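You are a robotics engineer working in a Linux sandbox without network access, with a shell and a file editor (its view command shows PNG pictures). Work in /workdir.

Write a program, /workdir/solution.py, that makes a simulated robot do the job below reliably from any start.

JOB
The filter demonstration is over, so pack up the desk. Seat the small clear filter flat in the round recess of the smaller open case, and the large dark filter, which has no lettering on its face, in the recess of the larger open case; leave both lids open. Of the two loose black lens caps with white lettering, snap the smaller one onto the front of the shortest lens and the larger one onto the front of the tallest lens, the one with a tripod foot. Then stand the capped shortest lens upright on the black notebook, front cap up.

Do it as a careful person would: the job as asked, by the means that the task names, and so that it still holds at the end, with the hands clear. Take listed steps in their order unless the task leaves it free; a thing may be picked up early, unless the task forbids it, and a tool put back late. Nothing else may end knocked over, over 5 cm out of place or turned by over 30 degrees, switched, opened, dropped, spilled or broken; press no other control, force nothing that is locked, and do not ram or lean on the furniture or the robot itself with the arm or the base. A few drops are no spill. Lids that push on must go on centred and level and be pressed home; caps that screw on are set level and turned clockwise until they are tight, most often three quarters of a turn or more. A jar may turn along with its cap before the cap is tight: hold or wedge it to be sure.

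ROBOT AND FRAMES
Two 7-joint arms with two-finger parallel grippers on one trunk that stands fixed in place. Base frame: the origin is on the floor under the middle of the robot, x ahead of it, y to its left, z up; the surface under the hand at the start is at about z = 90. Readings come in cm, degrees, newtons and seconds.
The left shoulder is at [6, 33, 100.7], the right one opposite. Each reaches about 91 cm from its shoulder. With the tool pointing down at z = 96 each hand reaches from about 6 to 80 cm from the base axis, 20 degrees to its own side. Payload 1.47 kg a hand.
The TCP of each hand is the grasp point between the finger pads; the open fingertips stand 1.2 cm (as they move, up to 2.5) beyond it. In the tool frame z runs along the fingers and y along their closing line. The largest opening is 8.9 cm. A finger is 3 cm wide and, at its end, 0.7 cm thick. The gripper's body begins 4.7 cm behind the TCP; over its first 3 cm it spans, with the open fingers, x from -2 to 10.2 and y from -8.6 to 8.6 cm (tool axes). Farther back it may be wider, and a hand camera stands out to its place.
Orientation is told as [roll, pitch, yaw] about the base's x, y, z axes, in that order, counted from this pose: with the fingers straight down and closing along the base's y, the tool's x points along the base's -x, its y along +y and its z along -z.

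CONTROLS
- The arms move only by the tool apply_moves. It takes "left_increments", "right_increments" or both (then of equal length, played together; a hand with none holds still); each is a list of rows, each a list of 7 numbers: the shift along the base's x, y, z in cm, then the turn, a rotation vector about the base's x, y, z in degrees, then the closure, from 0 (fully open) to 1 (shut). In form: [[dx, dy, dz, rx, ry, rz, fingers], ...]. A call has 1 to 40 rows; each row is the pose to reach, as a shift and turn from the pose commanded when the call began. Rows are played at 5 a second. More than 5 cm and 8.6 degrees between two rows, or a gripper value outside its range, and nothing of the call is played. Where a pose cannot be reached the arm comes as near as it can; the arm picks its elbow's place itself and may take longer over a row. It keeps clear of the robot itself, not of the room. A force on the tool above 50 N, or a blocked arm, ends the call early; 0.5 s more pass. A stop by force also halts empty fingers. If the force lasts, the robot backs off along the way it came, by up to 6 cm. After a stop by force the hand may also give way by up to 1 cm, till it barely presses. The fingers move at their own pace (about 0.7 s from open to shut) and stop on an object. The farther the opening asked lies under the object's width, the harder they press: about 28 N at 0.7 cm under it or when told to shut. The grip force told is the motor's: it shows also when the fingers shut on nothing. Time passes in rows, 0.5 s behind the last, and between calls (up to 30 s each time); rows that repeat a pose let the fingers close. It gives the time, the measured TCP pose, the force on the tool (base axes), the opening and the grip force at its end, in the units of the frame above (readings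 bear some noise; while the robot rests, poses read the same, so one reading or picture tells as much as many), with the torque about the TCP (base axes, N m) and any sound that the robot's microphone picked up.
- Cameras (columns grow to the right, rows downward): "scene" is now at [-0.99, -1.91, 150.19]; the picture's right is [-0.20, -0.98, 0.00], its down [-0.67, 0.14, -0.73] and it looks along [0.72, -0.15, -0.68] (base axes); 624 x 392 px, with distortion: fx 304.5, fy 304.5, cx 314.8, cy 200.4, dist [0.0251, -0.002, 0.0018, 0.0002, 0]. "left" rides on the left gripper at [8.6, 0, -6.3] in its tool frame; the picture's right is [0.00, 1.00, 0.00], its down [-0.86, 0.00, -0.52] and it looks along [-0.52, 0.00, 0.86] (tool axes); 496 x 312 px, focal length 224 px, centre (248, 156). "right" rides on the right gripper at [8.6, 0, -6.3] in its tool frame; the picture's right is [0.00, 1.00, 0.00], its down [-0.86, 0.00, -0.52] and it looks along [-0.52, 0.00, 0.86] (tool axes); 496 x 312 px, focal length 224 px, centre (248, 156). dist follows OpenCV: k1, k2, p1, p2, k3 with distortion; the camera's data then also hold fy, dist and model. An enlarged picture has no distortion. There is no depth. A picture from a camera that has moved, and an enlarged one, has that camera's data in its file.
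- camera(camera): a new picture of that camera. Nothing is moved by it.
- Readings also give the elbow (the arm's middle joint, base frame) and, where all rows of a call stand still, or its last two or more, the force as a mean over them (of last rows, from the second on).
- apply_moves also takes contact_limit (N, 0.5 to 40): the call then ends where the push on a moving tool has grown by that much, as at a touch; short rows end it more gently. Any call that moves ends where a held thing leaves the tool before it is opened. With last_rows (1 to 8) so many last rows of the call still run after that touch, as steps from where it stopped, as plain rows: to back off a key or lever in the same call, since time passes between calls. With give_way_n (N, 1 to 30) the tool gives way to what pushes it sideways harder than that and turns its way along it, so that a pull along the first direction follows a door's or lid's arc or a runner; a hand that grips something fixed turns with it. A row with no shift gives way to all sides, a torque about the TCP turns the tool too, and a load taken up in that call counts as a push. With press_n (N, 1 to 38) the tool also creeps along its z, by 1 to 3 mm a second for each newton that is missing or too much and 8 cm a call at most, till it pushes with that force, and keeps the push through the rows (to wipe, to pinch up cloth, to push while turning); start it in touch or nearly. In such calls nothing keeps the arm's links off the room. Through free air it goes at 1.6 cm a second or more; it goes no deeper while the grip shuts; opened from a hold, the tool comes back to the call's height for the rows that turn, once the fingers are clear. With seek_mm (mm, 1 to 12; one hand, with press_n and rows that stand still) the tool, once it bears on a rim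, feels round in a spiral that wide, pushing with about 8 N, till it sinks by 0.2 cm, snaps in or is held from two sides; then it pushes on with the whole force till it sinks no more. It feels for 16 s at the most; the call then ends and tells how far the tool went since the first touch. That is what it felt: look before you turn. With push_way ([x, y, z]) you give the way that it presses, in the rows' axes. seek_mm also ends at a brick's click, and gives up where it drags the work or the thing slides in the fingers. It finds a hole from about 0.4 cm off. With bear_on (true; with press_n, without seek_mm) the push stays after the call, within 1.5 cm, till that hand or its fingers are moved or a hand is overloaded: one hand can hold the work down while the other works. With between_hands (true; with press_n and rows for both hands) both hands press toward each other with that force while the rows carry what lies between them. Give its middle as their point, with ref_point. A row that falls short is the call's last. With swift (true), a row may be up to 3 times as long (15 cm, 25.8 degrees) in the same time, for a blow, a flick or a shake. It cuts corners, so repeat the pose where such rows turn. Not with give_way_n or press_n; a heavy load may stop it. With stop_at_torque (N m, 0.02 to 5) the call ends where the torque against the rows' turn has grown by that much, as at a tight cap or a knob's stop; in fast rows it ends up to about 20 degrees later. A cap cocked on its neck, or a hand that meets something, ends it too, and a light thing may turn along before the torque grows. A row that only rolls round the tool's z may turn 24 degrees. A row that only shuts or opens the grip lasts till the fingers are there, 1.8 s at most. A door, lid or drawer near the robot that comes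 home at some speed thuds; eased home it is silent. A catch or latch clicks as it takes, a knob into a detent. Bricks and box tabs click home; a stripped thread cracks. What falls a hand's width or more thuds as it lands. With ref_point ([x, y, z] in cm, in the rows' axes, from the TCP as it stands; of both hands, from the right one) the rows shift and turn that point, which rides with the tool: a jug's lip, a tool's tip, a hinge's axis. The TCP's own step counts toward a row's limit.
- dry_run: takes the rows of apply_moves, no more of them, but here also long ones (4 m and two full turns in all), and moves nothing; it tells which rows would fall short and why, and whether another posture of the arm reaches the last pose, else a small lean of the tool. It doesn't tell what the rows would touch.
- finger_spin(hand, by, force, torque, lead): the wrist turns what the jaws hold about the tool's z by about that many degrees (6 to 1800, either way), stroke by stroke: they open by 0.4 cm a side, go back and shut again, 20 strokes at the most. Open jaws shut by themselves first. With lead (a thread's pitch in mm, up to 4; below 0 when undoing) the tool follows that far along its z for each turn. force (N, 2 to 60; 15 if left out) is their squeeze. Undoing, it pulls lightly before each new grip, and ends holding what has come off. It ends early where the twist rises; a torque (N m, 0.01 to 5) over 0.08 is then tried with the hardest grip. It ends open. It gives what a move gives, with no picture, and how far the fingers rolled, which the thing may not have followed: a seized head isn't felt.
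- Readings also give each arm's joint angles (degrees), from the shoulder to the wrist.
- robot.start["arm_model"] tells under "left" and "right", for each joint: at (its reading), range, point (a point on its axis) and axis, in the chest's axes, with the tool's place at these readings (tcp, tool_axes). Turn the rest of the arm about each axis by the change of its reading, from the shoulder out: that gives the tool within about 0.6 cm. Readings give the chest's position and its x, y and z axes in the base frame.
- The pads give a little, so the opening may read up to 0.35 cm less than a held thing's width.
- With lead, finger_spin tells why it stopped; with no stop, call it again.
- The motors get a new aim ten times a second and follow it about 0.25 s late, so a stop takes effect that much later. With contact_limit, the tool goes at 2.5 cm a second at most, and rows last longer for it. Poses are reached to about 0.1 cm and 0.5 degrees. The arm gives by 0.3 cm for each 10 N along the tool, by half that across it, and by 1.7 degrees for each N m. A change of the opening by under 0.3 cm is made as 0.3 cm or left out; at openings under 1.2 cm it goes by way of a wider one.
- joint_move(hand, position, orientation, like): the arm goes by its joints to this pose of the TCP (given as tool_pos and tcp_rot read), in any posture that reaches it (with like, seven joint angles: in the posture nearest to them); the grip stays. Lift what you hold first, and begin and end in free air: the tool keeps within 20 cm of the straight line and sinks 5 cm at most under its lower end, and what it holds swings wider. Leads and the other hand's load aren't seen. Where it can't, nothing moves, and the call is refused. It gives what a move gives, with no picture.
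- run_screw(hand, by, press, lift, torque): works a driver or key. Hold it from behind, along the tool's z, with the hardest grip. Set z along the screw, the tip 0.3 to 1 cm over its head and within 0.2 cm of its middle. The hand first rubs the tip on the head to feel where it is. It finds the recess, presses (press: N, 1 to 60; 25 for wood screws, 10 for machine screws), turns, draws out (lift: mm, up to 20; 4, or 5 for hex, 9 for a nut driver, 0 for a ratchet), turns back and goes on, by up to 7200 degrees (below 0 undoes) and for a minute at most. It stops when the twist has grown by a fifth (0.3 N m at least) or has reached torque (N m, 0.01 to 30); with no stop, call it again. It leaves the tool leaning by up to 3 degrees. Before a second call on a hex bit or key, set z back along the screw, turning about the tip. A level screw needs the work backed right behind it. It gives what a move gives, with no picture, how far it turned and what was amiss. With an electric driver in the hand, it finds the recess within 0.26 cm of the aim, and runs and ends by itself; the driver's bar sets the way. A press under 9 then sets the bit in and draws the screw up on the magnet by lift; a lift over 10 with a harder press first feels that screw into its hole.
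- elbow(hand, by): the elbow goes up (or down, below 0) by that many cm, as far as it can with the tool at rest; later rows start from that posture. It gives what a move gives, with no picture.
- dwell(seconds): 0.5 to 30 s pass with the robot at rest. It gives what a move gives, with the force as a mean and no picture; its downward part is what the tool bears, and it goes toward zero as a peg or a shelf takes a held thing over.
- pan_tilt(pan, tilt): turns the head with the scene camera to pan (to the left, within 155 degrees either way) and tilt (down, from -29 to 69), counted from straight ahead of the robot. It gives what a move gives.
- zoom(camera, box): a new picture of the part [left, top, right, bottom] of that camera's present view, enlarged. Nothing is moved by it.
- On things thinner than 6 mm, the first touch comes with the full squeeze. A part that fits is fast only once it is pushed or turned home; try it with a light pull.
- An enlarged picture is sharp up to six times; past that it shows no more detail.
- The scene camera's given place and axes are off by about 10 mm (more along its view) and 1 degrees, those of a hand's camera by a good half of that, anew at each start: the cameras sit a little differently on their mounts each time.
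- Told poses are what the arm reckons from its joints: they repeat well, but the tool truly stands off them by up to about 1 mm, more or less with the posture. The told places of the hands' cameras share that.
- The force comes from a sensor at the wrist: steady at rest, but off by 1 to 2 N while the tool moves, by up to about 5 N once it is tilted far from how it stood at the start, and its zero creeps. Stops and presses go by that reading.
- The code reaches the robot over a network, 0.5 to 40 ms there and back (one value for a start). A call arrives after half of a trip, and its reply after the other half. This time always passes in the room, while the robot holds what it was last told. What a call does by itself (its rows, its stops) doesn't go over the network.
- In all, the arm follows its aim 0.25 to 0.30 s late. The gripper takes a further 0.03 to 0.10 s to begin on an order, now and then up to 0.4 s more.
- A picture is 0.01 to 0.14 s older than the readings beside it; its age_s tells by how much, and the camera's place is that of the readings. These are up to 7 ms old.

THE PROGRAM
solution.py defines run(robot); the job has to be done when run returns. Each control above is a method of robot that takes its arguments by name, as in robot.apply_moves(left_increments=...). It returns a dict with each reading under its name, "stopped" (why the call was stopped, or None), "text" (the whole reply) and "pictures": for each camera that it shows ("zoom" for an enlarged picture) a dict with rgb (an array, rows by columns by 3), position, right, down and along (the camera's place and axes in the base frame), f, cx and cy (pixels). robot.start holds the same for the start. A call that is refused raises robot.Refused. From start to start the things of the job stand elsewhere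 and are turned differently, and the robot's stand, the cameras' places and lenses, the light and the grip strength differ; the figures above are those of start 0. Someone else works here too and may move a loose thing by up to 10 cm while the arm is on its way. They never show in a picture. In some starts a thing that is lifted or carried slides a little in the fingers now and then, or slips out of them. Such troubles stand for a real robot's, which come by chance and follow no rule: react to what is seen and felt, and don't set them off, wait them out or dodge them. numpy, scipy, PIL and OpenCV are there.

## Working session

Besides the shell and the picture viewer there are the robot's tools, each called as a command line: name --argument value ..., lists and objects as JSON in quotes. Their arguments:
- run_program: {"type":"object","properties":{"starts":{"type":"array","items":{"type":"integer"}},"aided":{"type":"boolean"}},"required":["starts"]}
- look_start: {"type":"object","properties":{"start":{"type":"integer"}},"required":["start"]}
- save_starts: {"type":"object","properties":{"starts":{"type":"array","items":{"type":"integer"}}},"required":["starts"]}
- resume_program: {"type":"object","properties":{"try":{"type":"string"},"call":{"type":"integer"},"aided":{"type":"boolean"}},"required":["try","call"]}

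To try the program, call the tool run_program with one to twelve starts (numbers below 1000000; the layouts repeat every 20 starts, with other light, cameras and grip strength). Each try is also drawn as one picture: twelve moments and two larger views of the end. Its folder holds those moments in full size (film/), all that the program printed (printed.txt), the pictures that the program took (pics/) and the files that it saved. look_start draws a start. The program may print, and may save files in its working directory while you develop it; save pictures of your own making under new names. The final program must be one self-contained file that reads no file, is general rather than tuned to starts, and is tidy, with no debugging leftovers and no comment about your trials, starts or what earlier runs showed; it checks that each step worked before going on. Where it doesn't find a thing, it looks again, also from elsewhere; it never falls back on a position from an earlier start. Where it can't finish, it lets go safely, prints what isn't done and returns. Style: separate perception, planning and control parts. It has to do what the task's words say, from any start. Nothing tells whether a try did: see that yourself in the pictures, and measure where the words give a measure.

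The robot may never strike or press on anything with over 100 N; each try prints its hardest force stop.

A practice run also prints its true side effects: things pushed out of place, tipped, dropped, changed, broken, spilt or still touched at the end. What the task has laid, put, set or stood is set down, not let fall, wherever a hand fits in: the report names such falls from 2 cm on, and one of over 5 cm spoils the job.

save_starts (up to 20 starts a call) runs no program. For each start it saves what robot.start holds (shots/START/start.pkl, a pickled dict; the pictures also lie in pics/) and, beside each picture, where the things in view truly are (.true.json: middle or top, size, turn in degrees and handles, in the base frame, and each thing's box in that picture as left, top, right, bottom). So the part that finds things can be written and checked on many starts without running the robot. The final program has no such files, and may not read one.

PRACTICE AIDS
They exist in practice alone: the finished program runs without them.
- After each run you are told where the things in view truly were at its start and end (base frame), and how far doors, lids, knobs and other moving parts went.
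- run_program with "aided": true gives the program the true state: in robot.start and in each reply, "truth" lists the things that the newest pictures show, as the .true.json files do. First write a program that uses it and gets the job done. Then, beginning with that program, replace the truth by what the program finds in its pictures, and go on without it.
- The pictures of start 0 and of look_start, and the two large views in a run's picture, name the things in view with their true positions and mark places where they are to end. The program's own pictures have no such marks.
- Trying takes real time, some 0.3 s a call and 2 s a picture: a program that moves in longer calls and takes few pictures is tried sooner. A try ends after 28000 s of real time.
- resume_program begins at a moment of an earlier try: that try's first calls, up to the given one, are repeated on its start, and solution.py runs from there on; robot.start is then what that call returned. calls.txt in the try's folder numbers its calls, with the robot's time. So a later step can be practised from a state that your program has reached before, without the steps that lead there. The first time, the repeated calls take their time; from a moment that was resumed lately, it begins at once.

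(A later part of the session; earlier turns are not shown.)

```bash
cd /workdir; ls; ls dev src; cat dev/build.sh; wc -l src/*; cat src/a_head.py src/b1_views.py
```

```text
dev
pics
runs
shots
solution.py
src
start0
view
dev:
__pycache__
aid.py
build.sh
core.py
data.py
det.pkl
det.py
det2.py
det3.py
dims.py
dims2.py
dims3.py
exp.py
feas.py
final.py
kin0.py
montage.py
mount0.pkl
ortho.py
sheet.py
truth.pkl
xlib.py

src:
a_head.py
b1_views.py
b2_things.py
c_plan.py
d_control.py
#!/bin/bash
# dev/core.py keeps the trace lines; dev/final.py is the file without them
cd /workdir; python3 - <<'PY'
import glob,re
parts=[open(f).read().strip('\n') for f in sorted(glob.glob('src/*.py'))]
text='\n\n\n'.join(parts)+'\n'
open('dev/core.py','w').write(text+'\n\ndef note(*a, level=0):\n    NOTE[0](*a, level=level)\nNOTE=[lambda *a,level=0: None]\n')
open('dev/final.py','w').write(''.join(l for l in text.splitlines(True) if not re.match(r'\s*note\(',l)))
PY
  109 src/a_head.py
  198 src/b1_views.py
  362 src/b2_things.py
  139 src/c_plan.py
  150 src/d_control.py
  958 total
"""Pack up the desk after a filter demonstration.

Seats both filters in their open cases, snaps both front caps on and stands the capped short
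lens on the notebook.  Lengths are in cm, angles in degrees, forces in N, all in the base frame.

Parts: geometry, perception (pictures -> poses), planning (poses -> clear paths),
control (paths -> robot calls) and the job, which checks each step before it takes the next.
"""
from dataclasses import dataclass, field, replace
from itertools import product

import cv2
import numpy as np
from scipy.ndimage import gaussian_filter1d, maximum_filter
from scipy.optimize import least_squares
from scipy.spatial.transform import Rotation

# ======================================================================================
# Geometry
# ======================================================================================

UP = np.array([0.0, 0.0, 1.0])
TOOL_DOWN = np.diag([-1.0, 1.0, -1.0])
FULL_GAP = 8.9


def norm(v):
    return float(np.linalg.norm(v))


def unit(v):
    return np.asarray(v, float) / norm(v)


def heading(degrees):
    return np.array([np.cos(np.radians(degrees)), np.sin(np.radians(degrees)), 0.0])


def bearing(v):
    return float(np.degrees(np.arctan2(v[1], v[0])))


def wrapped(degrees, period=360.0):
    return (degrees + period / 2) % period - period / 2


def flat(v):
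    return np.array([v[0], v[1], 0.0])


def skew(v):
    return np.array([[0, -v[2], v[1]], [v[2], 0, -v[0]], [-v[1], v[0], 0]])


def about(axis, degrees):
    k, a = skew(axis), np.radians(degrees)
    return np.eye(3) + np.sin(a) * k + (1 - np.cos(a)) * k @ k


def leaning(up):
    """The shortest turn that takes the vertical to the direction up."""
    k = skew([-up[1], up[0], 0.0])
    return np.eye(3) + k + k @ k / (1 + up[2])


def tilt_of(up):
    return float(np.degrees(np.arccos(np.clip(up[2], -1, 1))))


def tip_reach(gap):
    """How far the fingertips stand beyond the TCP; their linkage swings on 5.5 cm arms."""
    return float(np.sqrt(5.5 ** 2 - (gap / 2 - 0.9) ** 2) - 2.97)


@dataclass(frozen=True)
class Pose:
    """A tool pose.  The yaw is not wrapped, so it also tells the way round; up is minus the tool's z."""
    at: np.ndarray
    yaw: float
    up: np.ndarray = field(default_factory=UP.copy)

    @property
    def axes(self):
        return leaning(self.up) @ about(UP, self.yaw) @ TOOL_DOWN

    def raised(self, height):
        return replace(self, at=self.at + height * self.up)

    def shifted(self, by):
        return replace(self, at=self.at + by)

    def at_height(self, z):
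        return replace(self, at=np.array([self.at[0], self.at[1], z]))

    def towards(self, other, share):
        return Pose(self.at + share * (other.at - self.at), self.yaw + share * (other.yaw - self.yaw),
                    unit(self.up + share * (other.up - self.up)))


def between(start, waypoints, step=4.0, turn=7.5):
    """Evenly spaced poses from start (left out) through the waypoints."""
    poses = []
    for goal in waypoints:
        swing = abs(goal.yaw - start.yaw) + np.degrees(norm(goal.up - start.up))
        count = int(np.ceil(max(norm(goal.at - start.at) / step, swing / turn, 1e-6)))
        poses += [start.towards(goal, k / count) for k in range(1, count + 1)]
        start = goal
    return poses

# ======================================================================================
# Perception: pictures
# ======================================================================================

class Mount:
    """How a camera truly sits against its told place: a shift (cm) and a turn (rad) in its own axes."""

    def __init__(self):
        self.error = np.zeros(6)


class View:
    """A picture without distortion, and its camera."""

    def __init__(self, picture, mount):
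        self.rgb = np.asarray(picture["rgb"], np.float32)
        self.size = self.rgb.shape[1::-1]
        self.f, self.centre = float(picture["f"]), np.array([picture["cx"], picture["cy"]], float) - 0.5
        self.told_at = np.array(picture["position"], float)
        u, _, v = np.linalg.svd(np.array([picture["right"], picture["down"], picture["along"]], float).T)
        self.told_axes, self.mount = u @ v, mount
        self.covered = np.zeros(self.rgb.shape[:2], np.uint8)

    def frame(self, error=None):
        error = self.mount.error if error is None else error
        return self.told_at + self.told_axes @ error[:3], self.told_axes @ Rotation.from_rotvec(error[3:]).as_matrix()

    @property
    def at(self):
        return self.frame()[0]

    def depth(self, points):
        at, axes = self.frame()
        return (points - at) @ axes[:, 2]

    def project(self, points):
        at, axes = self.frame()
        local = (points - at) @ axes
        return self.centre + self.f * local[..., :2] / np.maximum(local[..., 2:], 0.5)

    def rays(self, pixels, error=None):
        at, axes = self.frame(error)
        return at, np.concatenate([(pixels - self.centre) / self.f, np.ones_like(pixels[..., :1])], -1) @ axes.T

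    def on_plane(self, pixels, z):
        at, rays = self.rays(np.asarray(pixels, float))
        return at + rays * ((z - at[2]) / rays[..., 2:])

    def sample(self, image, pixels, outside=np.nan):
        """Values of an image (of this picture's size) at pixels given as an array [..., n, 2]."""
        grid = np.clip(pixels, -9, 9999).reshape(-1, pixels.shape[-2], 2).astype(np.float32)
        values = [cv2.remap(image, part, None, cv2.INTER_LINEAR, borderMode=cv2.BORDER_CONSTANT,
                            borderValue=(outside,) * 4) for part in np.array_split(grid, len(grid) // 30000 + 1)]
        return np.concatenate(values).reshape(pixels.shape[:-1] + image.shape[2:])

    def hull_mask(self, point_sets):
        """The pixels that the convex hulls of some sets of points take up."""
        mask = np.zeros(self.rgb.shape[:2], np.uint8)
        for points in point_sets:
            points = points[self.depth(points) > 0.5]
            if len(points) > 2:
                pixels = np.clip(self.project(points) * 8, -1e5, 1e5).astype(np.int32)
                cv2.fillConvexPoly(mask, cv2.convexHull(pixels), 1, shift=3)
        return mask

    def cover(self, point_sets):
        """Marks what is hidden behind the robot or another body."""
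        self.covered |= self.hull_mask(point_sets)


def ball_hulls(balls):
    ring = heading_ring(8)
    sphere = np.vstack([ring, ring[:, ::-1], ring[:, [0, 2, 1]]])
    return [ball[:3] + 1.1 * ball[3] * sphere for ball in balls]


def finger_hulls(pose, gap):
    """What the fingers hide, as sets of points."""
    tip = tip_reach(gap)
    return [pose.at + np.array([(x, side * y, z) for x in (-1.75, 1.75) for y in (gap / 2 - 0.2, gap / 2 + thick)
                                for z in (tip - back, tip - 5)]) @ pose.axes.T
            for side in (-1, 1) for thick, back in ((0.95, -0.2), (1.7, 0.8))]


# ======================================================================================
# Perception: fitting round bodies to their outlines
# ======================================================================================

class Shape:
    """A body of revolution, from (height, radius) pairs.  A hollow one is a light patch seen through a dark wall."""

    def __init__(self, profile, hollow=False):
        self.corners, self.hollow = np.array(profile, float), hollow
        self.profile = np.vstack([np.linspace(a, b, int(abs(b[0] - a[0]) / 0.3) + 2)
                                  for a, b in zip(self.corners, self.corners[1:])])
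        self.height, self.radius = self.corners[:, 0].max(), self.corners[:, 1].max()

    def circles(self, at, up=UP, grown=0.0):
        around = heading_ring(72) @ leaning(up).T
        return [at + z * up + (r + grown) * around for z, r in self.corners]

    def hulls(self, at, up=UP, grown=0.0):
        circles = self.circles(at, up, grown)
        return [np.vstack(pair) for pair in zip(circles, circles[1:])]

    def mask(self, view, at, up=UP):
        if self.hollow:
            return np.minimum.reduce([view.hull_mask([circle]) for circle in self.circles(at, up)])
        return view.hull_mask(self.hulls(at, up))

    def miss(self, origin, rays, at, up):
        """How far each ray passes outside the outline."""
        axes = leaning(up)
        origin, rays = (origin - at) @ axes, rays @ axes
        along = (self.profile[:, 0] - origin[2]) / rays[:, 2:]
        beyond = np.hypot(origin[0] + along * rays[:, :1], origin[1] + along * rays[:, 1:2]) - self.profile[:, 1]
        return beyond.max(1) if self.hollow else beyond.min(1)


def heading_ring(count):
    angles = np.linspace(0, 2 * np.pi, count, endpoint=False)
    return np.column_stack([np.cos(angles), np.sin(angles), np.zeros(count)])


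EDGE_POINTS = 160


def trace(view, shape, at, up, reach):
    """Edge pixels within reach (cm) of a body's expected outline, and the number of places that were in view."""
    contours, _ = cv2.findContours(shape.mask(view, at, up), cv2.RETR_EXTERNAL, cv2.CHAIN_APPROX_NONE)
    line = max(contours, key=len)[:, 0].astype(float) if contours else np.empty((0, 2))
    if len(line) < 30:
        return np.empty((0, 2)), 0
    line = gaussian_filter1d(line, max(1.5, len(line) / 200), axis=0, mode="wrap")
    along = np.roll(line, -1, 0) - np.roll(line, 1, 0)
    picked = np.linspace(0, len(line), EDGE_POINTS, endpoint=False).astype(int)
    line, along = line[picked], along[picked] / np.linalg.norm(along[picked], axis=1, keepdims=True)
    lighter = along[:, ::-1] * ([1, -1] if shape.hollow else [-1, 1])

    span = max(1.5, reach * view.f / view.depth(at + shape.height * up))
    offsets = np.arange(-np.ceil(span) - 3, np.ceil(span) + 3.1, 0.5)
    pixels = line[:, None] + offsets[:, None] * lighter[:, None]
    light = np.where(view.covered > 0, np.nan, view.rgb[..., :2].mean(-1)).astype(np.float32)
    strips = np.mean([view.sample(light, pixels + side * along[:, None]) for side in (-1, 0, 1)], 0)
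    seen = ~np.isnan(strips).any(1)
    if not seen.any():
        return np.empty((0, 2)), 0
    line, lighter, strips = line[seen], lighter[seen], gaussian_filter1d(strips[seen], 1.0, axis=1)

    rows = np.arange(len(line))[:, None]
    rise = np.log((strips[:, 6:] + 12) / (strips[:, :-6] + 12))[:, 3:-3]
    best = (rise * (1 - 0.3 * (offsets[6:-6] / offsets[-7]) ** 2)).argmax(1)
    near = best[:, None] + 6 + np.arange(-4, 5)
    slope = np.maximum(np.gradient(strips, axis=1)[rows, near], 0) ** 2
    found = (slope * offsets[near]).sum(1) / (slope.sum(1) + 1e-9)
    sharp = rise[rows[:, 0], best] > 0.3
    return (line + found[:, None] * lighter)[sharp], int(seen.sum())



@dataclass(frozen=True)
class Fit:
    """A round body's pose, the share of its outline in view, and the least share of that in any view that fits."""
    at: np.ndarray
    up: np.ndarray
    seen: float = 0.0
    support: float = 0.0


def fit(shape, views, at, up=UP, height=0.02, tilt=0.05, reaches=(0.6, 0.3, 0.12, 0.08), mount=None):
    """Fits a body to its outlines.  Its height and tilt may be off by about so much; a given mount is fitted too."""
    prior = np.r_[at, up[:2], np.zeros(6 if mount else 0)]
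    spread = np.r_[9, 9, height, [np.radians(tilt)] * 2, [0.6] * 3, [0.012] * 3][:len(prior)]
    state = np.r_[at, up[:2], mount.error if mount else []]

    def pose(x):
        return x[:3], np.r_[x[3:5], np.sqrt(max(0.1, 1 - x[3:5] @ x[3:5]))]

    def misses(x):
        return np.concatenate([shape.miss(*view.rays(edge, x[5:] if mount else None), *pose(x))
                               for view, (edge, _) in zip(views, traces)])

    for reach in reaches:
        traces = [trace(view, shape, *pose(state), reach) for view in views]
        if sum(len(edge) for edge, _ in traces) < 20:
            return Fit(at, up)
        for scale in (reach / 2, reach / 4, reach / 6, reach / 6):
            miss = misses(state)
            slopes = np.column_stack([(misses(state + 1e-4 * step) - miss) / 1e-4 for step in np.eye(len(state))])
            weighted = slopes.T / (1 + (miss / scale) ** 2) / max(0.07, reach / 2) ** 2
            state = state - np.linalg.solve(weighted @ slopes + np.diag(spread ** -2),
                                            weighted @ miss + (state - prior) / spread ** 2)
        if mount:
            mount.error = state[5:]
    seen = np.array([count for _, count in traces])
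    close = np.split(np.abs(misses(state)) < max(0.06, reaches[-1] / 2), np.cumsum([len(e) for e, _ in traces])[:-1])
    support = min((part.sum() / count for part, count in zip(close, seen) if count > 20), default=0.0)
    return Fit(*pose(state), seen.mean() / EDGE_POINTS, support)
```

```bash
cd /workdir; cat src/b2_things.py
```

```text
# ======================================================================================
# Perception: the things of the job, and finding them in a picture
# ======================================================================================

@dataclass(eq=False)
class Thing:
    """A thing and its place: the middle of its underside (of a case: of the recess's floor).

    The yaw points to a case's lid, to a lens's tripod foot or along the notebook.  The doubt is how far the
    place may be off, slid how far the robot has pushed the thing, and the host what it has been put on.
    """
    name: str
    kind: str
    shape: Shape
    half: tuple = (0.0, 0.0)
    at: np.ndarray = None
    up: np.ndarray = field(default_factory=UP.copy)
    yaw: float = 0.0
    doubt: float = np.inf
    foot_score: float = 0.0
    slid: np.ndarray = field(default_factory=lambda: np.zeros(3))
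    held: bool = False
    host: "Thing" = None

    @property
    def rest_height(self):
        return RECESS_FLOOR if self.kind == "case" else 0.0

    @property
    def top(self):
        return self.at + self.shape.height * self.up

    def offset(self, x, y, z=0.0):
        return self.at + about(UP, self.yaw) @ [x, y, z]

    def box(self, x, y, z):
        return np.array([self.offset(*corner) for corner in product(x, y, z)])

    def hulls(self, grown=0.0):
        """What it hides in a picture, as sets of points."""
        a, b = np.add(self.half, grown)
        if self.kind in ("case", "book"):
            return [self.box((-a, a), (-b, b), (0, self.shape.height))]
        hulls = self.shape.hulls(self.at, self.up, grown)
        if self.shape is TALL_LENS:
            hulls += [self.box((0, 7.8), (-1.1, 1.1), (6.2, 7.9)), self.box((7.1, 7.9), (-1.7, 1.7), (6.2, 14.1))]
        return hulls


RECESS_FLOOR = 0.32
CAP_SKIRT = 0.28
SHORT_LENS = Shape([(0, 3.17), (1.4, 3.2), (2.7, 3.5), (4.3, 3.62), (4.3, 3.68), (5.5, 3.67), (5.5, 3.48), (6.0, 3.48),
                    (6.0, 3.2), (6.3, 3.2)])
MIDDLE_LENS = Shape([(0, 3.2), (1.4, 3.3), (4, 4.1), (12.5, 4.2)])
TALL_LENS = Shape([(0, 3.12), (1.4, 3.3), (3.5, 3.5), (4, 3.78), (6, 3.8), (6.5, 4.16), (15, 4.22), (18, 4.3),
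                   (21, 4.33), (21, 4.21), (22.2, 4.21)])


def filter_shape(radius, height):
    return Shape([(0, radius - 0.09), (0.2, radius - 0.09), (0.2, radius), (height, radius)])


def cap_shape(radius):
    return Shape([(0, radius - 0.21), (CAP_SKIRT, radius - 0.21), (CAP_SKIRT, radius), (0.63, radius),
                  (0.73, radius - 0.08)])


def recess_shape(radius):
    return Shape([(0, radius), (0.25, radius)], hollow=True)


def desk_things():
    """The things, in the order in which they are best told from one another."""
    return [Thing("notebook", "book", Shape([(0, 13), (1.3, 13)]), half=(10.5, 7.75)),
            Thing("tall lens", "lens", TALL_LENS),
            Thing("spare lens", "lens", MIDDLE_LENS),
            Thing("large case", "case", recess_shape(4.04), half=(4.85, 4.5)),
            Thing("small case", "case", recess_shape(3.09), half=(3.9, 3.55)),
            Thing("short lens", "lens", SHORT_LENS),
            Thing("large cap", "cap", cap_shape(3.96)),
            Thing("dark filter", "dark filter", filter_shape(3.935, 0.72)),
            Thing("small cap", "cap", cap_shape(3.01)),
            Thing("clear filter", "clear filter", filter_shape(2.99, 0.67))]


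def ramp(values, zero, one):
    return np.clip((values - zero) / (one - zero), 0, 1)


def mean_seen(values, least=0.5):
    """The mean over the last axis of what is not NaN; NaN where too little is left."""
    seen = np.isfinite(values).sum(-1)
    return np.where(seen >= max(1, least * values.shape[-1]), np.nansum(values, -1) / np.maximum(seen, 1), np.nan)


class Search:
    """Scores places on the desk for each kind of thing, by how dark, white or wooden a picture is around them."""

    def __init__(self, view, desk_height):
        self.view, self.desk_height = view, desk_height
        red, green, blue = np.moveaxis(cv2.GaussianBlur(view.rgb, (0, 0), 0.6), -1, 0)
        wood = (red - blue > 0.17 * (red + blue)) & (green > 0.7 * red) & (red > 50) & (view.covered == 0)
        self.desk = np.zeros(red.shape, np.uint8)
        self.maps = {name: np.full(red.shape, np.nan, np.float32) for name in ("light", "dark", "white", "wood")}
        if wood.mean() < 0.03:
            return
        wood &= red > 0.5 * np.median(red[wood])
        _, patches, sizes, _ = cv2.connectedComponentsWithStats(cv2.erode(np.uint8(wood), np.ones((3, 3))))
        large = np.flatnonzero(sizes[1:, -1] > 0.1 * sizes[1:, -1].max(initial=0)) + 1
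        if len(large):
            cv2.fillConvexPoly(self.desk, cv2.convexHull(cv2.findNonZero(np.uint8(np.isin(patches, large)))), 1)
        nearby = [cv2.resize(cv2.GaussianBlur(cv2.resize(np.float32(part), (62, 39), interpolation=cv2.INTER_AREA),
                                              (0, 0), 3), view.size) for part in (red * wood, wood)]
        level = red * (nearby[1] + 0.01) / (nearby[0] + 0.01 * np.median(red[wood]))
        bluish = (blue + 4) / (red + 8) / np.median(blue[wood] / red[wood])
        grey = ramp(bluish, 1.3, 1.65)
        dark = np.maximum(ramp(level, 0.45, 0.3), grey * ramp(level, 0.65, 0.5))
        white = grey * ramp(level, 0.5, 0.65)
        wall = ramp(bluish, 2.8, 3.4) * (self.desk == 0)
        hidden = np.where(view.covered > 0, np.nan, 0)
        maps = dict(light=np.log(red + green + 20), dark=dark * (1 - wall), white=white, wood=1 - dark - white)
        self.maps = {name: np.float32(values + hidden) for name, values in maps.items()}
        self.maps["light"][self.desk == 0] = self.maps["wood"][self.desk == 0] = np.nan

    def leave_out(self, thing, grown=0.2):
        """What a known thing takes up in the picture no longer counts for or against any other."""
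        taken = self.view.hull_mask(thing.hulls(grown)) > 0
        for values in self.maps.values():
            values[taken] = np.nan

    def read(self, name, points):
        if not len(points):
            return np.zeros(points.shape[:-1])
        return self.view.sample(self.maps[name], self.view.project(points))

    def places(self, step, near=None, within=None):
        """A grid of the places on the desk that are in the picture."""
        middle, within = (np.array([45.0, 0.0]), 90.0) if near is None else (near, within)
        ticks = np.arange(-within, within + step / 2, step)
        x, y = np.meshgrid(middle[0] + ticks, middle[1] + ticks)
        grid = np.stack([x, y, np.full_like(x, self.desk_height)], -1)
        inside = (self.view.sample(self.desk, self.view.project(grid), 0) > 0) & (self.view.depth(grid) > 3)
        return grid[inside & (np.hypot(x - middle[0], y - middle[1]) <= within)]

    def ring(self, name, places, radius, z, count=24):
        return self.read(name, places[:, None] + radius * heading_ring(count) + z * UP)

    def step_across(self, lighter, darker):
        return mean_seen(np.clip((np.minimum.reduce(lighter) - np.minimum.reduce(darker)) / 0.6, -0.5, 1), 0.45)

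    def score_disc(self, thing, places):
        r = thing.shape.radius
        outside = np.maximum(*(self.ring("light", places, r + 0.55, z) for z in (0.0, 0.8)))
        edge = self.step_across([outside], [self.ring("light", places, r - 0.45, 0.4)])
        face = np.hstack([self.ring("wood", places, share * r, 0.4, 12) for share in (0.45, 0.75)])
        return edge * (1 - mean_seen(face))

    def score_hoop(self, thing, places):
        r = thing.shape.radius
        edge = self.step_across([self.ring("light", places, r + gap, 0.35) for gap in (-1.2, 0.8)],
                                [self.ring("light", places, r + gap, 0.35) for gap in (-0.35, -0.1, 0.1)])
        return edge * np.sqrt(mean_seen(self.ring("wood", places, r + 1.0, 0.2), 0.3))

    def score_case(self, thing, places):
        r = thing.shape.radius
        edge = self.step_across([self.ring("light", places, r - 0.55, 0.4)],
                                [self.ring("light", places, r + gap, 0.5) for gap in (0.05, 0.3)])
        corners = np.sort(np.nan_to_num(self.ring("dark", places, 1.25 * r, 0.4), nan=0.5))[:, -6:].mean(1)
        return edge * (1 - mean_seen(self.ring("wood", places, 0.6 * r, 0.4))) * corners

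    def score_lens(self, thing, places):
        """The inside of the expected silhouette should be dark, and wood should lie all round it."""
        view, shape = self.view, thing.shape
        away = places - view.at
        away[:, 2] = 0
        away /= np.linalg.norm(away, axis=1, keepdims=True) + 1e-9
        sideways = np.cross(UP, away)

        def read(name, grown):
            heights = np.linspace(0.12, 0.88, 6) * shape.height
            spots = [(side, z) for z in heights for side in (-90, 90)]
            spots += [(a, shape.height - 0.5) for a in range(-75, 76, 25)] + [(a, 0.5) for a in range(120, 241, 30)]
            angle, z = np.radians([a for a, _ in spots])[:, None], np.array([z for _, z in spots])
            points = places[:, None] + z[:, None] * UP + (np.interp(z, *shape.corners.T)[:, None] + grown) * (
                np.cos(angle) * away[:, None] + np.sin(angle) * sideways[:, None])
            values = self.read(name, points)
            if grown > 0:
                for height, radius in shape.corners[[len(shape.corners) // 2, -1]]:
                    level = view.at + (points - view.at) * ((self.desk_height + height - view.at[2])
                                                            / (points[..., 2:] - view.at[2]))
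                    values[np.linalg.norm((level - places[:, None])[..., :2], axis=-1) < radius + 0.3] = np.nan
            return values

        inside = mean_seen(np.hstack([read("dark", -0.8), read("dark", -2.2)]), 0.7)
        return ramp(inside, 0.4, 1) * ramp(mean_seen(read("wood", 0.9), 0.3), 0.3, 1)

    def score_book(self, thing, places, yaw):
        def read(name, grown, z):
            (a, b), ticks = np.add(thing.half, grown), np.linspace(-0.85, 0.85, 6)
            spots = [spot for t in ticks for side in (-1, 1) for spot in ((a * t, b * side, z), (a * side, b * t, z))]
            return mean_seen(self.read(name, places[:, None] + np.array(spots) @ about(UP, yaw).T), 0.6)

        return (1 - read("wood", -0.7, 0.7)) * (1 - read("wood", -4.0, 1.3)) * read("wood", 1.2, 0.7)

    def candidates(self, thing, near=None, within=None):
        """The best few places for a thing, as (score, place, yaw), best first."""
        places = self.places(dict(book=1.5, lens=0.8).get(thing.kind, 0.4), near, within)
        if thing.kind == "clear filter":
            rings = [self.ring("light", places, radius, 0.35, 12) for radius in (1.7, 2.85, 4.0)]
            places = places[self.step_across(rings[::2], rings[1:2]) > 0.1]
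        else:
            places = places[mean_seen(self.ring("wood", places, 1.8, 0.4, 6), 0.3) < 0.45]
        yaws = np.arange(0, 180, 7.5) if thing.kind == "book" else [0.0]
        scores = np.array([self.score(thing, places, yaw) for yaw in yaws]).reshape(len(yaws), -1)
        found = []
        while len(found) < 4 and scores.max(initial=0) > 0.2:
            turn, place = np.unravel_index(scores.argmax(), scores.shape)
            found.append(self.sharpen(thing, places[place], yaws[turn]))
            scores[:, np.linalg.norm(places - places[place], axis=1) < thing.shape.radius] = 0
        return sorted(found, key=lambda candidate: -candidate[0])

    def score(self, thing, places, yaw):
        if thing.kind == "book":
            return np.nan_to_num(self.score_book(thing, places, yaw))
        method = {"lens": self.score_lens, "case": self.score_case, "clear filter": self.score_hoop}
        return np.nan_to_num(method.get(thing.kind, self.score_disc)(thing, places))

    def sharpen(self, thing, place, yaw):
        """The middle of the plateau of scores around a candidate."""
        ticks = np.linspace(-1, 1, 9) * dict(book=1.6, lens=1.0).get(thing.kind, 0.5)
        places = place + np.array([(x, y, 0) for x in ticks for y in ticks])
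        yaws = yaw + (np.linspace(-6, 6, 7) if thing.kind == "book" else np.zeros(1))
        scores = np.array([self.score(thing, places, turn) for turn in yaws])
        weights = np.maximum(scores - 0.95 * scores.max(), 0) + 1e-12
        weights /= weights.sum()
        return float(scores.max()), weights.sum(0) @ places + thing.rest_height * UP, float(weights.sum(1) @ yaws)

    def lid_direction(self, case):
        """The dark tray has four corners, and the lid beside it bears a white label."""
        (a, b), yaws = case.half, np.arange(0, 360, 2.0)
        turns = np.array([about(UP, yaw) for yaw in yaws])

        def read(name, spots):
            points = case.at + np.einsum("tij,pj->tpi", turns, spots)
            return np.nan_to_num(self.read(name, points), nan=0.4).mean(1)

        corners = [(x * (a - back), y * (b - side), 0.1) for x in (-1, 1) for y in (-1, 1)
                   for back, side in ((0.7, 0.7), (0.7, 1.3), (1.3, 0.7))]
        label = [(x * a, y * b, 0.3) for x in (1.3, 1.8, 2.3, 2.8) for y in (-0.7, -0.3, 0.1)]
        clear = [(x * a, y * b, 0.3) for x in (1.3, 2.0, 2.8) for y in (-1.15, 0.55)]
        scores = read("dark", corners) + read("white", label) - 0.5 * read("white", clear)
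        return float(yaws[gaussian_filter1d(scores, 1.5, mode="wrap").argmax()])

    def foot_direction(self, lens):
        """The direction of a lens's tripod foot and how well it shows (0 to 1)."""
        yaws = np.arange(0, 360, 3.0)
        barrel = self.view.hull_mask(lens.shape.hulls(lens.at, UP, 0.4)) > 0
        dark = np.where(barrel, np.nan, self.maps["dark"]).astype(np.float32)
        foot = [(7.5, y, z) for y in (-1.1, 0, 1.1) for z in (7, 9, 11, 13)]
        foot += [(x, y, 7.1) for x in (5, 5.8, 6.6) for y in (-0.5, 0.5)]
        points = lens.at + np.einsum("tij,pj->tpi", np.array([about(UP, yaw) for yaw in yaws]), foot)
        values = self.view.sample(dark, self.view.project(points))
        scores = gaussian_filter1d(np.nan_to_num(2 * values - 1).mean(1), 1.0, mode="wrap")
        return float(yaws[scores.argmax()]), float(scores.max())


def lettering(view, disc):
    """How much a light line of text stands out across the middle of a dark disc."""
    ticks = np.arange(-1, 1.001, 0.025)
    x, y = np.meshgrid(ticks, ticks)
    face = 0.75 * disc.shape.radius * np.stack([x, y, 0 * x], -1) @ leaning(disc.up).T
    light = view.sample(np.log(view.rgb.sum(-1) + 30), view.project(disc.top + face))
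    light = cv2.GaussianBlur(np.nan_to_num(light, nan=9.0), (0, 0), 1.0)
    stands_out = cv2.morphologyEx(light, cv2.MORPH_TOPHAT, cv2.getStructuringElement(cv2.MORPH_ELLIPSE, (17, 17)))
    best = 0.0
    for angle in np.radians(np.arange(0, 180, 10)):
        along, across = x * np.cos(angle) + y * np.sin(angle), y * np.cos(angle) - x * np.sin(angle)
        band = [stands_out[(abs(across) < 0.2) & (abs(along - part) < 0.12)].mean() for part in (-0.4, -0.2, 0.2, 0.4)]
        beside = stands_out[(abs(abs(across) - 0.6) < 0.1) & (abs(along) < 0.6)].mean()
        best = max(best, float(min(band) - beside))
    return best


class Desk:
    """What is known of the things on the desk."""
    FARTHEST_MOVE = 15.0
    LETTERING = 0.06

    def __init__(self):
        self.height, self.things, self.search = 90.0, desk_things(), None

    def __getitem__(self, name):
        return next(thing for thing in self.things if thing.name == name)

    def standing(self, *without):
        return [t for t in self.things if t.at is not None and not t.held and not t.host and t not in without]

    def filled(self, thing):
        return any(other.host is thing for other in self.things)

    def take_in(self, view, doubt):
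        """Confirms known things in a wide picture, then looks in what is left for the unknown and the moved."""
        search, open_questions = Search(view, self.height), []
        for thing in self.things:
            if thing.held or (thing.host and thing.kind != "lens"):
                continue
            if thing.host or (thing.kind == "case" and self.filled(thing)):
                search.leave_out(thing)
            elif thing.at is not None:
                if not self.seek(search, thing, doubt, min(thing.doubt + doubt + 0.8, 5.0), 0.45):
                    open_questions.append(thing)
            elif thing.kind == "book" or thing.shape.height > 10:
                self.seek(search, thing, doubt, None, 0.6)
            else:
                open_questions.append(thing)
        for thing in open_questions:
            known = thing.at is not None
            if not self.seek(search, thing, doubt, self.FARTHEST_MOVE if known else None, 0.7) and known:
                search.leave_out(thing, min(thing.doubt + doubt, 1.0))
        self.search = search

    def seek(self, search, thing, doubt, within, least):
        """Looks for a thing near its place, or anywhere; tells whether it is there."""
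        view = search.view
        for score, at, yaw in search.candidates(thing, thing.at, within):
            guess = replace(thing, at=at, up=UP, yaw=yaw if thing.kind == "book" else thing.yaw)
            if score < least or not self.looks_right(view, guess, least):
                continue
            moved = thing.at is None or norm(flat(guess.at - thing.at)) > thing.doubt + doubt + 0.8
            if moved or doubt <= thing.doubt:
                thing.at, thing.up, thing.yaw, thing.doubt = guess.at, UP, guess.yaw, doubt
                if thing.kind == "case":
                    thing.yaw = search.lid_direction(thing)
            if thing.shape is TALL_LENS:
                yaw, shown = search.foot_direction(guess)
                if shown > 0.25:
                    thing.yaw = guess.yaw = yaw
                    thing.foot_score = shown
            search.leave_out(replace(guess, yaw=thing.yaw))
            note("seen", thing.name, round(score, 2), guess.at.round(2), round(thing.yaw), "MOVED" * moved, level=1 - moved)
            return True
        return False

    def looks_right(self, view, guess, least):
        """Checks a round thing's outline and lettering, and moves the guess onto the outline."""
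        if guess.kind == "book":
            return True
        found = fit(guess.shape, [view], guess.at, height=0.5, reaches=(0.9, 0.5, 0.3))
        if found.seen < 0.45 or found.support < least - (0.25 if guess.kind == "lens" else 0.1):
            return False
        if guess.kind in ("cap", "dark filter"):
            if (lettering(view, replace(guess, at=found.at)) > self.LETTERING) != (guess.kind == "cap"):
                return False
        lift = guess.shape.height * UP
        guess.at = view.on_plane(view.project(found.at + lift), guess.top[2]) - lift
        return True

    def cluttered(self, points):
        """For each point, how far the last wide picture shows something unknown there, or no desk (0 to 1)."""
        pixels = self.search.view.project(points[None])
        dark = np.nan_to_num(self.search.view.sample(self.search.maps["dark"], pixels))
        return np.maximum(dark, self.search.view.sample(self.search.desk, pixels, 1) == 0)[0]
```

```bash
cd /workdir; cat src/c_plan.py src/d_control.py
```

```text
# ======================================================================================
# Planning
# ======================================================================================

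@dataclass(frozen=True)
class Obstacle:
    """An upright prism over a rectangle with rounded corners (a cylinder where half is zero)."""
    at: np.ndarray
    top: float
    radius: float = 0.0
    half: tuple = (0.0, 0.0)
    yaw: float = 0.0

    def plan_distance(self, points):
        local = (points[..., :2] - self.at[:2]) @ about(UP, self.yaw)[:2, :2]
        beyond = np.abs(local) - self.half
        return np.linalg.norm(np.maximum(beyond, 0), axis=-1) + np.minimum(beyond.max(-1), 0) - self.radius

    def distance(self, points):
        side, above = self.plan_distance(points), points[..., 2] - self.top
        return np.hypot(np.maximum(side, 0), np.maximum(above, 0)) + np.minimum(np.maximum(side, above), 0)


def clearance(balls, obstacles):
    """The least gap between balls (rows of x, y, z, radius) and obstacles."""
    return min((float((o.distance(balls[:, :3]) - balls[:, 3]).min()) for o in obstacles), default=99.0)


def finger_balls(gap):
    """The fingers and their links as balls in the tool frame."""
    tip, balls = tip_reach(gap), []
    for side in (-1, 1):
        pad = gap / 2
        for x in (-1.2, -0.4, 0.4, 1.2):
            balls.append((x, side * (pad + 0.35), tip - 0.35, 0.4))
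        for x in (-0.85, 0.0, 0.85):
            balls += [(x, side * (pad + 0.7), tip - back, 0.75) for back in (1.6, 2.6, 3.6)]
        for x in (-0.5, 0.5):
            balls += [(x, side * (pad + 1.2), tip - 4.5, 1.0), (x, side * (pad + 2.4), tip - 6.1, 1.1)]
        balls += [(0.0, side * min(7.7, pad + 3.8), tip - 7.6, 1.1), (0.0, side * 6.0, -7.7, 1.1)]
    return np.array(balls)


PALM_BALLS = np.array(
    [(x, y, -5.4, 0.9) for x in (-1.2, 0.5, 2.2) for y in (-4.3, -2.2, 0, 2.2, 4.3)]
    + [(x, y, z, 1.3) for z, xs in ((-7.5, (-1.3, 2.1)), (-10, (-1.8, 2.3)), (-12.5, (-2.2, 2.5)))
       for x in xs for y in (-3.9, -2, 0, 2, 3.9)]
    + [(-4.5, y, z, 1.3) for y in (-2, 0, 2) for z in (-9.1, -11)]
    + [(9.3, 0, -7.8, 2.2), (7.0, 0, -10.3, 0.9), (5.0, 0, -11.5, 0.9), (0, 4.6, -16.3, 1.2)]
    + [(0, 0, z, 3.9) for z in (-13, -15.5, -18, -21, -24.5)])


def hand_balls(pose, gap, extra=()):
    local = np.vstack([finger_balls(gap), PALM_BALLS, np.reshape(extra, (-1, 4))])
    return np.column_stack([pose.at + local[:, :3] @ pose.axes.T, local[:, 3]])


class Kinematics:
    """One arm's joints, and the posture that it takes by itself along a row of tool poses."""
    LEAST_ELBOW = 33.0
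    JOINT_MARGIN = 4.0

    def __init__(self, model, chest, chest_axes):
        self.chest, self.chest_axes = np.array(chest, float), np.array(chest_axes, float).T
        self.zero = np.array(model["at"], float)
        self.points = np.array(model["point"], float)
        self.axes = np.array([unit(a) for a in model["axis"]])
        self.tcp, self.tool_axes = np.array(model["tcp"], float), np.array(model["tool_axes"], float).T
        self.limits = np.array(model["range"], float) + [self.JOINT_MARGIN, -self.JOINT_MARGIN]
        self.limits[3, 0] = self.LEAST_ELBOW
        self.shoulder = self.chest + self.chest_axes @ self.points[0]
        self.sense = float(np.sign(self.axes[0, 2]))

    def forward(self, joints):
        turn, shift = self.chest_axes, self.chest
        points, axes = np.empty((7, 3)), np.empty((7, 3))
        for i in range(7):
            points[i], axes[i] = turn @ self.points[i] + shift, turn @ self.axes[i]
            turn = turn @ about(self.axes[i], joints[i] - self.zero[i])
            shift = points[i] - turn @ self.points[i]
        return points, axes, turn @ self.tcp + shift, turn @ self.tool_axes

    def solve(self, joints, pose, rounds=12):
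        """The joint angles for a pose that are reached with the least change, or None."""
        joints, goal = np.array(joints, float), pose.axes
        for _ in range(rounds):
            points, axes, tcp, tool = self.forward(joints)
            error = np.r_[(pose.at - tcp) / 30, np.cross(tool.T, goal.T).sum(0) / 2]
            if np.abs(error).max() < 1e-3:
                inside = (joints >= self.limits[:, 0]).all() and (joints <= self.limits[:, 1]).all()
                return joints if inside else None
            jacobian = np.vstack([np.cross(axes, tcp - points).T / 30, axes.T])
            change = jacobian.T @ np.linalg.solve(jacobian @ jacobian.T + 1e-4 * np.eye(6), error)
            joints += np.degrees(change) * min(1.0, 0.3 / np.abs(change).max())
        return None

    def plain_yaw(self, at):
        """The yaw at which the last joint stands in the middle of its range."""
        return bearing(at - self.shoulder) + 180.0

    def elbow_up(self, pose):
        """The posture for a pose with the arm in an upright plane, or None."""
        azimuth, spin = bearing(pose.at - self.shoulder), pose.yaw - self.plain_yaw(pose.at)
        return self.solve([self.sense * azimuth, 0, 0, 100, 0, 80, -self.sense * spin], pose, rounds=40)

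    def pose_of(self, at, axes, joints):
        up = -axes[:, 2]
        yaw = bearing(leaning(up).T @ -axes[:, 0])
        about_yaw = self.plain_yaw(at) - self.sense * joints[6]
        return Pose(np.array(at, float), about_yaw + wrapped(yaw - about_yaw), up)

    def link_balls(self, joints):
        """Wrist, forearm and upper arm as balls in the base frame."""
        points, axes, _, tool = self.forward(joints)
        elbow, wrist, flange = points[3], points[5], points[6]
        root = wrist + axes[4] * ((elbow - wrist) @ axes[4])
        neck = flange - 7.0 * tool[:, 2]
        balls = [(*(neck + s * (wrist - neck)), 4.2) for s in (0.33, 0.66)]
        for s in np.linspace(0, 1, 12):
            across = axes[5] if s < 0.5 else axes[3]
            balls += [(*(wrist + s * (root - wrist) + y * across), 4.3 + s) for y in (-3.5, 0, 3.5)]
        balls += [(*(self.shoulder + s * (elbow - self.shoulder)), 8.0) for s in (0.3, 0.65, 1.0)]
        return np.array(balls)

    def room_along(self, joints, poses, gap, obstacles, load=(), enough=-99.0):
        """The least clearance along poses and the last posture; (-99, None) where they are out of reach."""
        room = 99.0
        column = [Obstacle(self.shoulder, self.shoulder[2] + 6, 8.0)]
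        for pose in poses:
            joints = self.solve(joints, pose)
            if joints is None:
                return -99.0, None
            hand = hand_balls(pose, gap, load)
            room = min(room, clearance(np.vstack([hand, self.link_balls(joints)]), obstacles),
                       clearance(hand, column))
            if room < enough:
                return room, None
        return room, joints

# ======================================================================================
# Control
# ======================================================================================

class Trouble(Exception):
    """A step went wrong; the job looks again and repeats it."""


class Link:
    """The robot's calls, with the newest readings and the sounds heard since they were last asked for."""

    def __init__(self, robot):
        self.robot, self.reading, self.sounds = robot, dict(robot.start), []

    def call(self, name, **arguments):
        try:
            reply = getattr(self.robot, name)(**arguments)
        except self.robot.Refused as refusal:
            raise Trouble(f"{name} was refused: {refusal}") from None
        self.reading.update(reply)
        if reply.get("heard"):
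            self.sounds.append(str(reply["heard"]))
        return reply

    def heard(self):
        sounds, self.sounds = " ".join(self.sounds), []
        return sounds


class Arm:
    """Moves one arm.  Keeps the commanded pose (aim), since rows count from it."""
    ROWS_A_CALL = 20

    def __init__(self, link, side):
        self.link, self.side = link, side
        start = link.reading
        self.kinematics = Kinematics(start["arm_model"][side], start["chest position"], start["chest axes"])
        self.aim, self.opening = self.pose, FULL_GAP
        self.dither = np.random.default_rng(0)

    def read(self, name):
        return np.array(self.link.reading[f"{self.side}_{name}"], float)

    @property
    def joints(self):
        return self.read("joint angles")

    @property
    def gap(self):
        return float(self.read("finger_gap"))

    @property
    def pose(self):
        axes = Rotation.from_euler("xyz", self.read("tcp_rot"), degrees=True).as_matrix() @ TOOL_DOWN
        return self.kinematics.pose_of(self.read("tool_pos"), axes, self.joints)

    def play(self, poses, **options):
        """Runs through poses; tells why it stopped, or None."""
        closure = float(np.clip(1 - self.opening / FULL_GAP, 0, 1))
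        for first in range(0, len(poses), self.ROWS_A_CALL):
            part, back = poses[first:first + self.ROWS_A_CALL], self.aim.axes.T
            rows = [[*map(float, p.at - self.aim.at),
                     *map(float, Rotation.from_matrix(p.axes @ back).as_rotvec(degrees=True)), closure] for p in part]
            reply = self.link.call("apply_moves", **{f"{self.side}_increments": rows}, **options)
            self.aim, pose = part[-1], self.pose
            if reply["stopped"] or norm(pose.at - self.aim.at) > 0.2:
                self.aim = pose if norm(pose.up - self.aim.up) > 0.015 or abs(pose.yaw - self.aim.yaw) > 1 \
                    else replace(self.aim, at=pose.at)
            if reply["stopped"]:
                return reply["stopped"]
        return None

    def move(self, *waypoints, step=4.0, rest=0):
        """Goes through free air."""
        poses = between(self.aim, waypoints, step)
        stopped = self.play(poses + poses[-1:] * rest)
        if not stopped and norm(self.pose.at - poses[-1].at) > 0.2:
            stopped = self.play(between(self.aim, poses[-1:], min(step, 1.0)))
        if stopped or norm(self.pose.at - poses[-1].at) > 0.5:
            raise Trouble(f"the {self.side} arm did not arrive: {stopped or 'out of reach'}")

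    def swing(self, pose, joints):
        """Goes by the joints to a pose in a given posture."""
        angles = Rotation.from_matrix(pose.axes @ TOOL_DOWN).as_euler("xyz", degrees=True)
        try:
            self.link.call("joint_move", hand=self.side, position=[*map(float, pose.at)],
                           orientation=[*map(float, angles)], like=[*map(float, joints)])
        finally:
            self.aim = self.pose
        if norm(self.aim.at - pose.at) > 0.5:
            raise Trouble(f"the {self.side} arm did not arrive")
        self.aim = replace(pose, yaw=self.aim.yaw + wrapped(pose.yaw - self.aim.yaw))

    def set_fingers(self, opening):
        self.opening = min(opening, FULL_GAP)
        self.play([self.aim] * 2)

    def touch(self, goal, force=2.0, step=0.1):
        """Creeps to a pose; tells whether it met something on the way."""
        return bool(self.play(between(self.aim, [goal], step), contact_limit=force))

    def settle(self, goal, within=0.03, height=0.04, tries=14):
        """Brings the measured TCP close to the goal.  The joints move in small steps, so the aim is varied."""
        for attempt in range(tries):
            error = goal.at - self.pose.at
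            if norm(error[:2]) <= within * (1 + attempt / tries) and abs(error[2]) <= height * (1 + attempt / tries):
                return
            up = unit(goal.up + flat(self.dither.uniform(-0.003, 0.003, 3)))
            offset = np.clip(0.5 * (self.aim.at - goal.at + error), -0.1, 0.1)
            self.play([Pose(goal.at + offset, goal.yaw, up)])



class Camera:
    """Takes enlarged pictures; these have no distortion."""

    def __init__(self, link, name):
        self.link, self.name, self.mount = link, name, Mount()
        self.whole = View(link.reading["pictures"][name], self.mount)

    def zoom(self, points=None):
        """A picture of the part of the view that holds these points, or of all of it."""
        low, high = np.zeros(2), np.array(self.whole.size, float)
        if points is not None:
            pixels = self.whole.project(points)
            middle, half = (pixels.max(0) + pixels.min(0)) / 2, np.ptp(pixels, axis=0) / 2 + 4
            half = np.minimum(np.clip((half / high).max(), 0.06, 0.5) * high, high / 2)
            middle = np.clip(middle, half, high - half)
            low, high = middle - half, middle + half
        box = [*map(int, np.round(np.r_[low, high]))]
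        return View(self.link.call("zoom", camera=self.name, box=box)["pictures"]["zoom"], self.mount)


class HandCamera(Camera):
    def __init__(self, link, arm):
        super().__init__(link, arm.side)
        self.arm, pose = arm, arm.pose
        self.offset, self.turn = (self.whole.told_at - pose.at) @ pose.axes, pose.axes.T @ self.whole.told_axes

    def from_pose(self, pose):
        """The whole view's geometry with the tool at a pose."""
        self.whole.told_at, self.whole.told_axes = pose.at + pose.axes @ self.offset, pose.axes @ self.turn
        return self.whole

    def zoom(self, points=None):
        pose = self.arm.pose
        self.from_pose(pose)
        view = super().zoom(points)
        view.cover(finger_hulls(pose, self.arm.gap))
        return view
```

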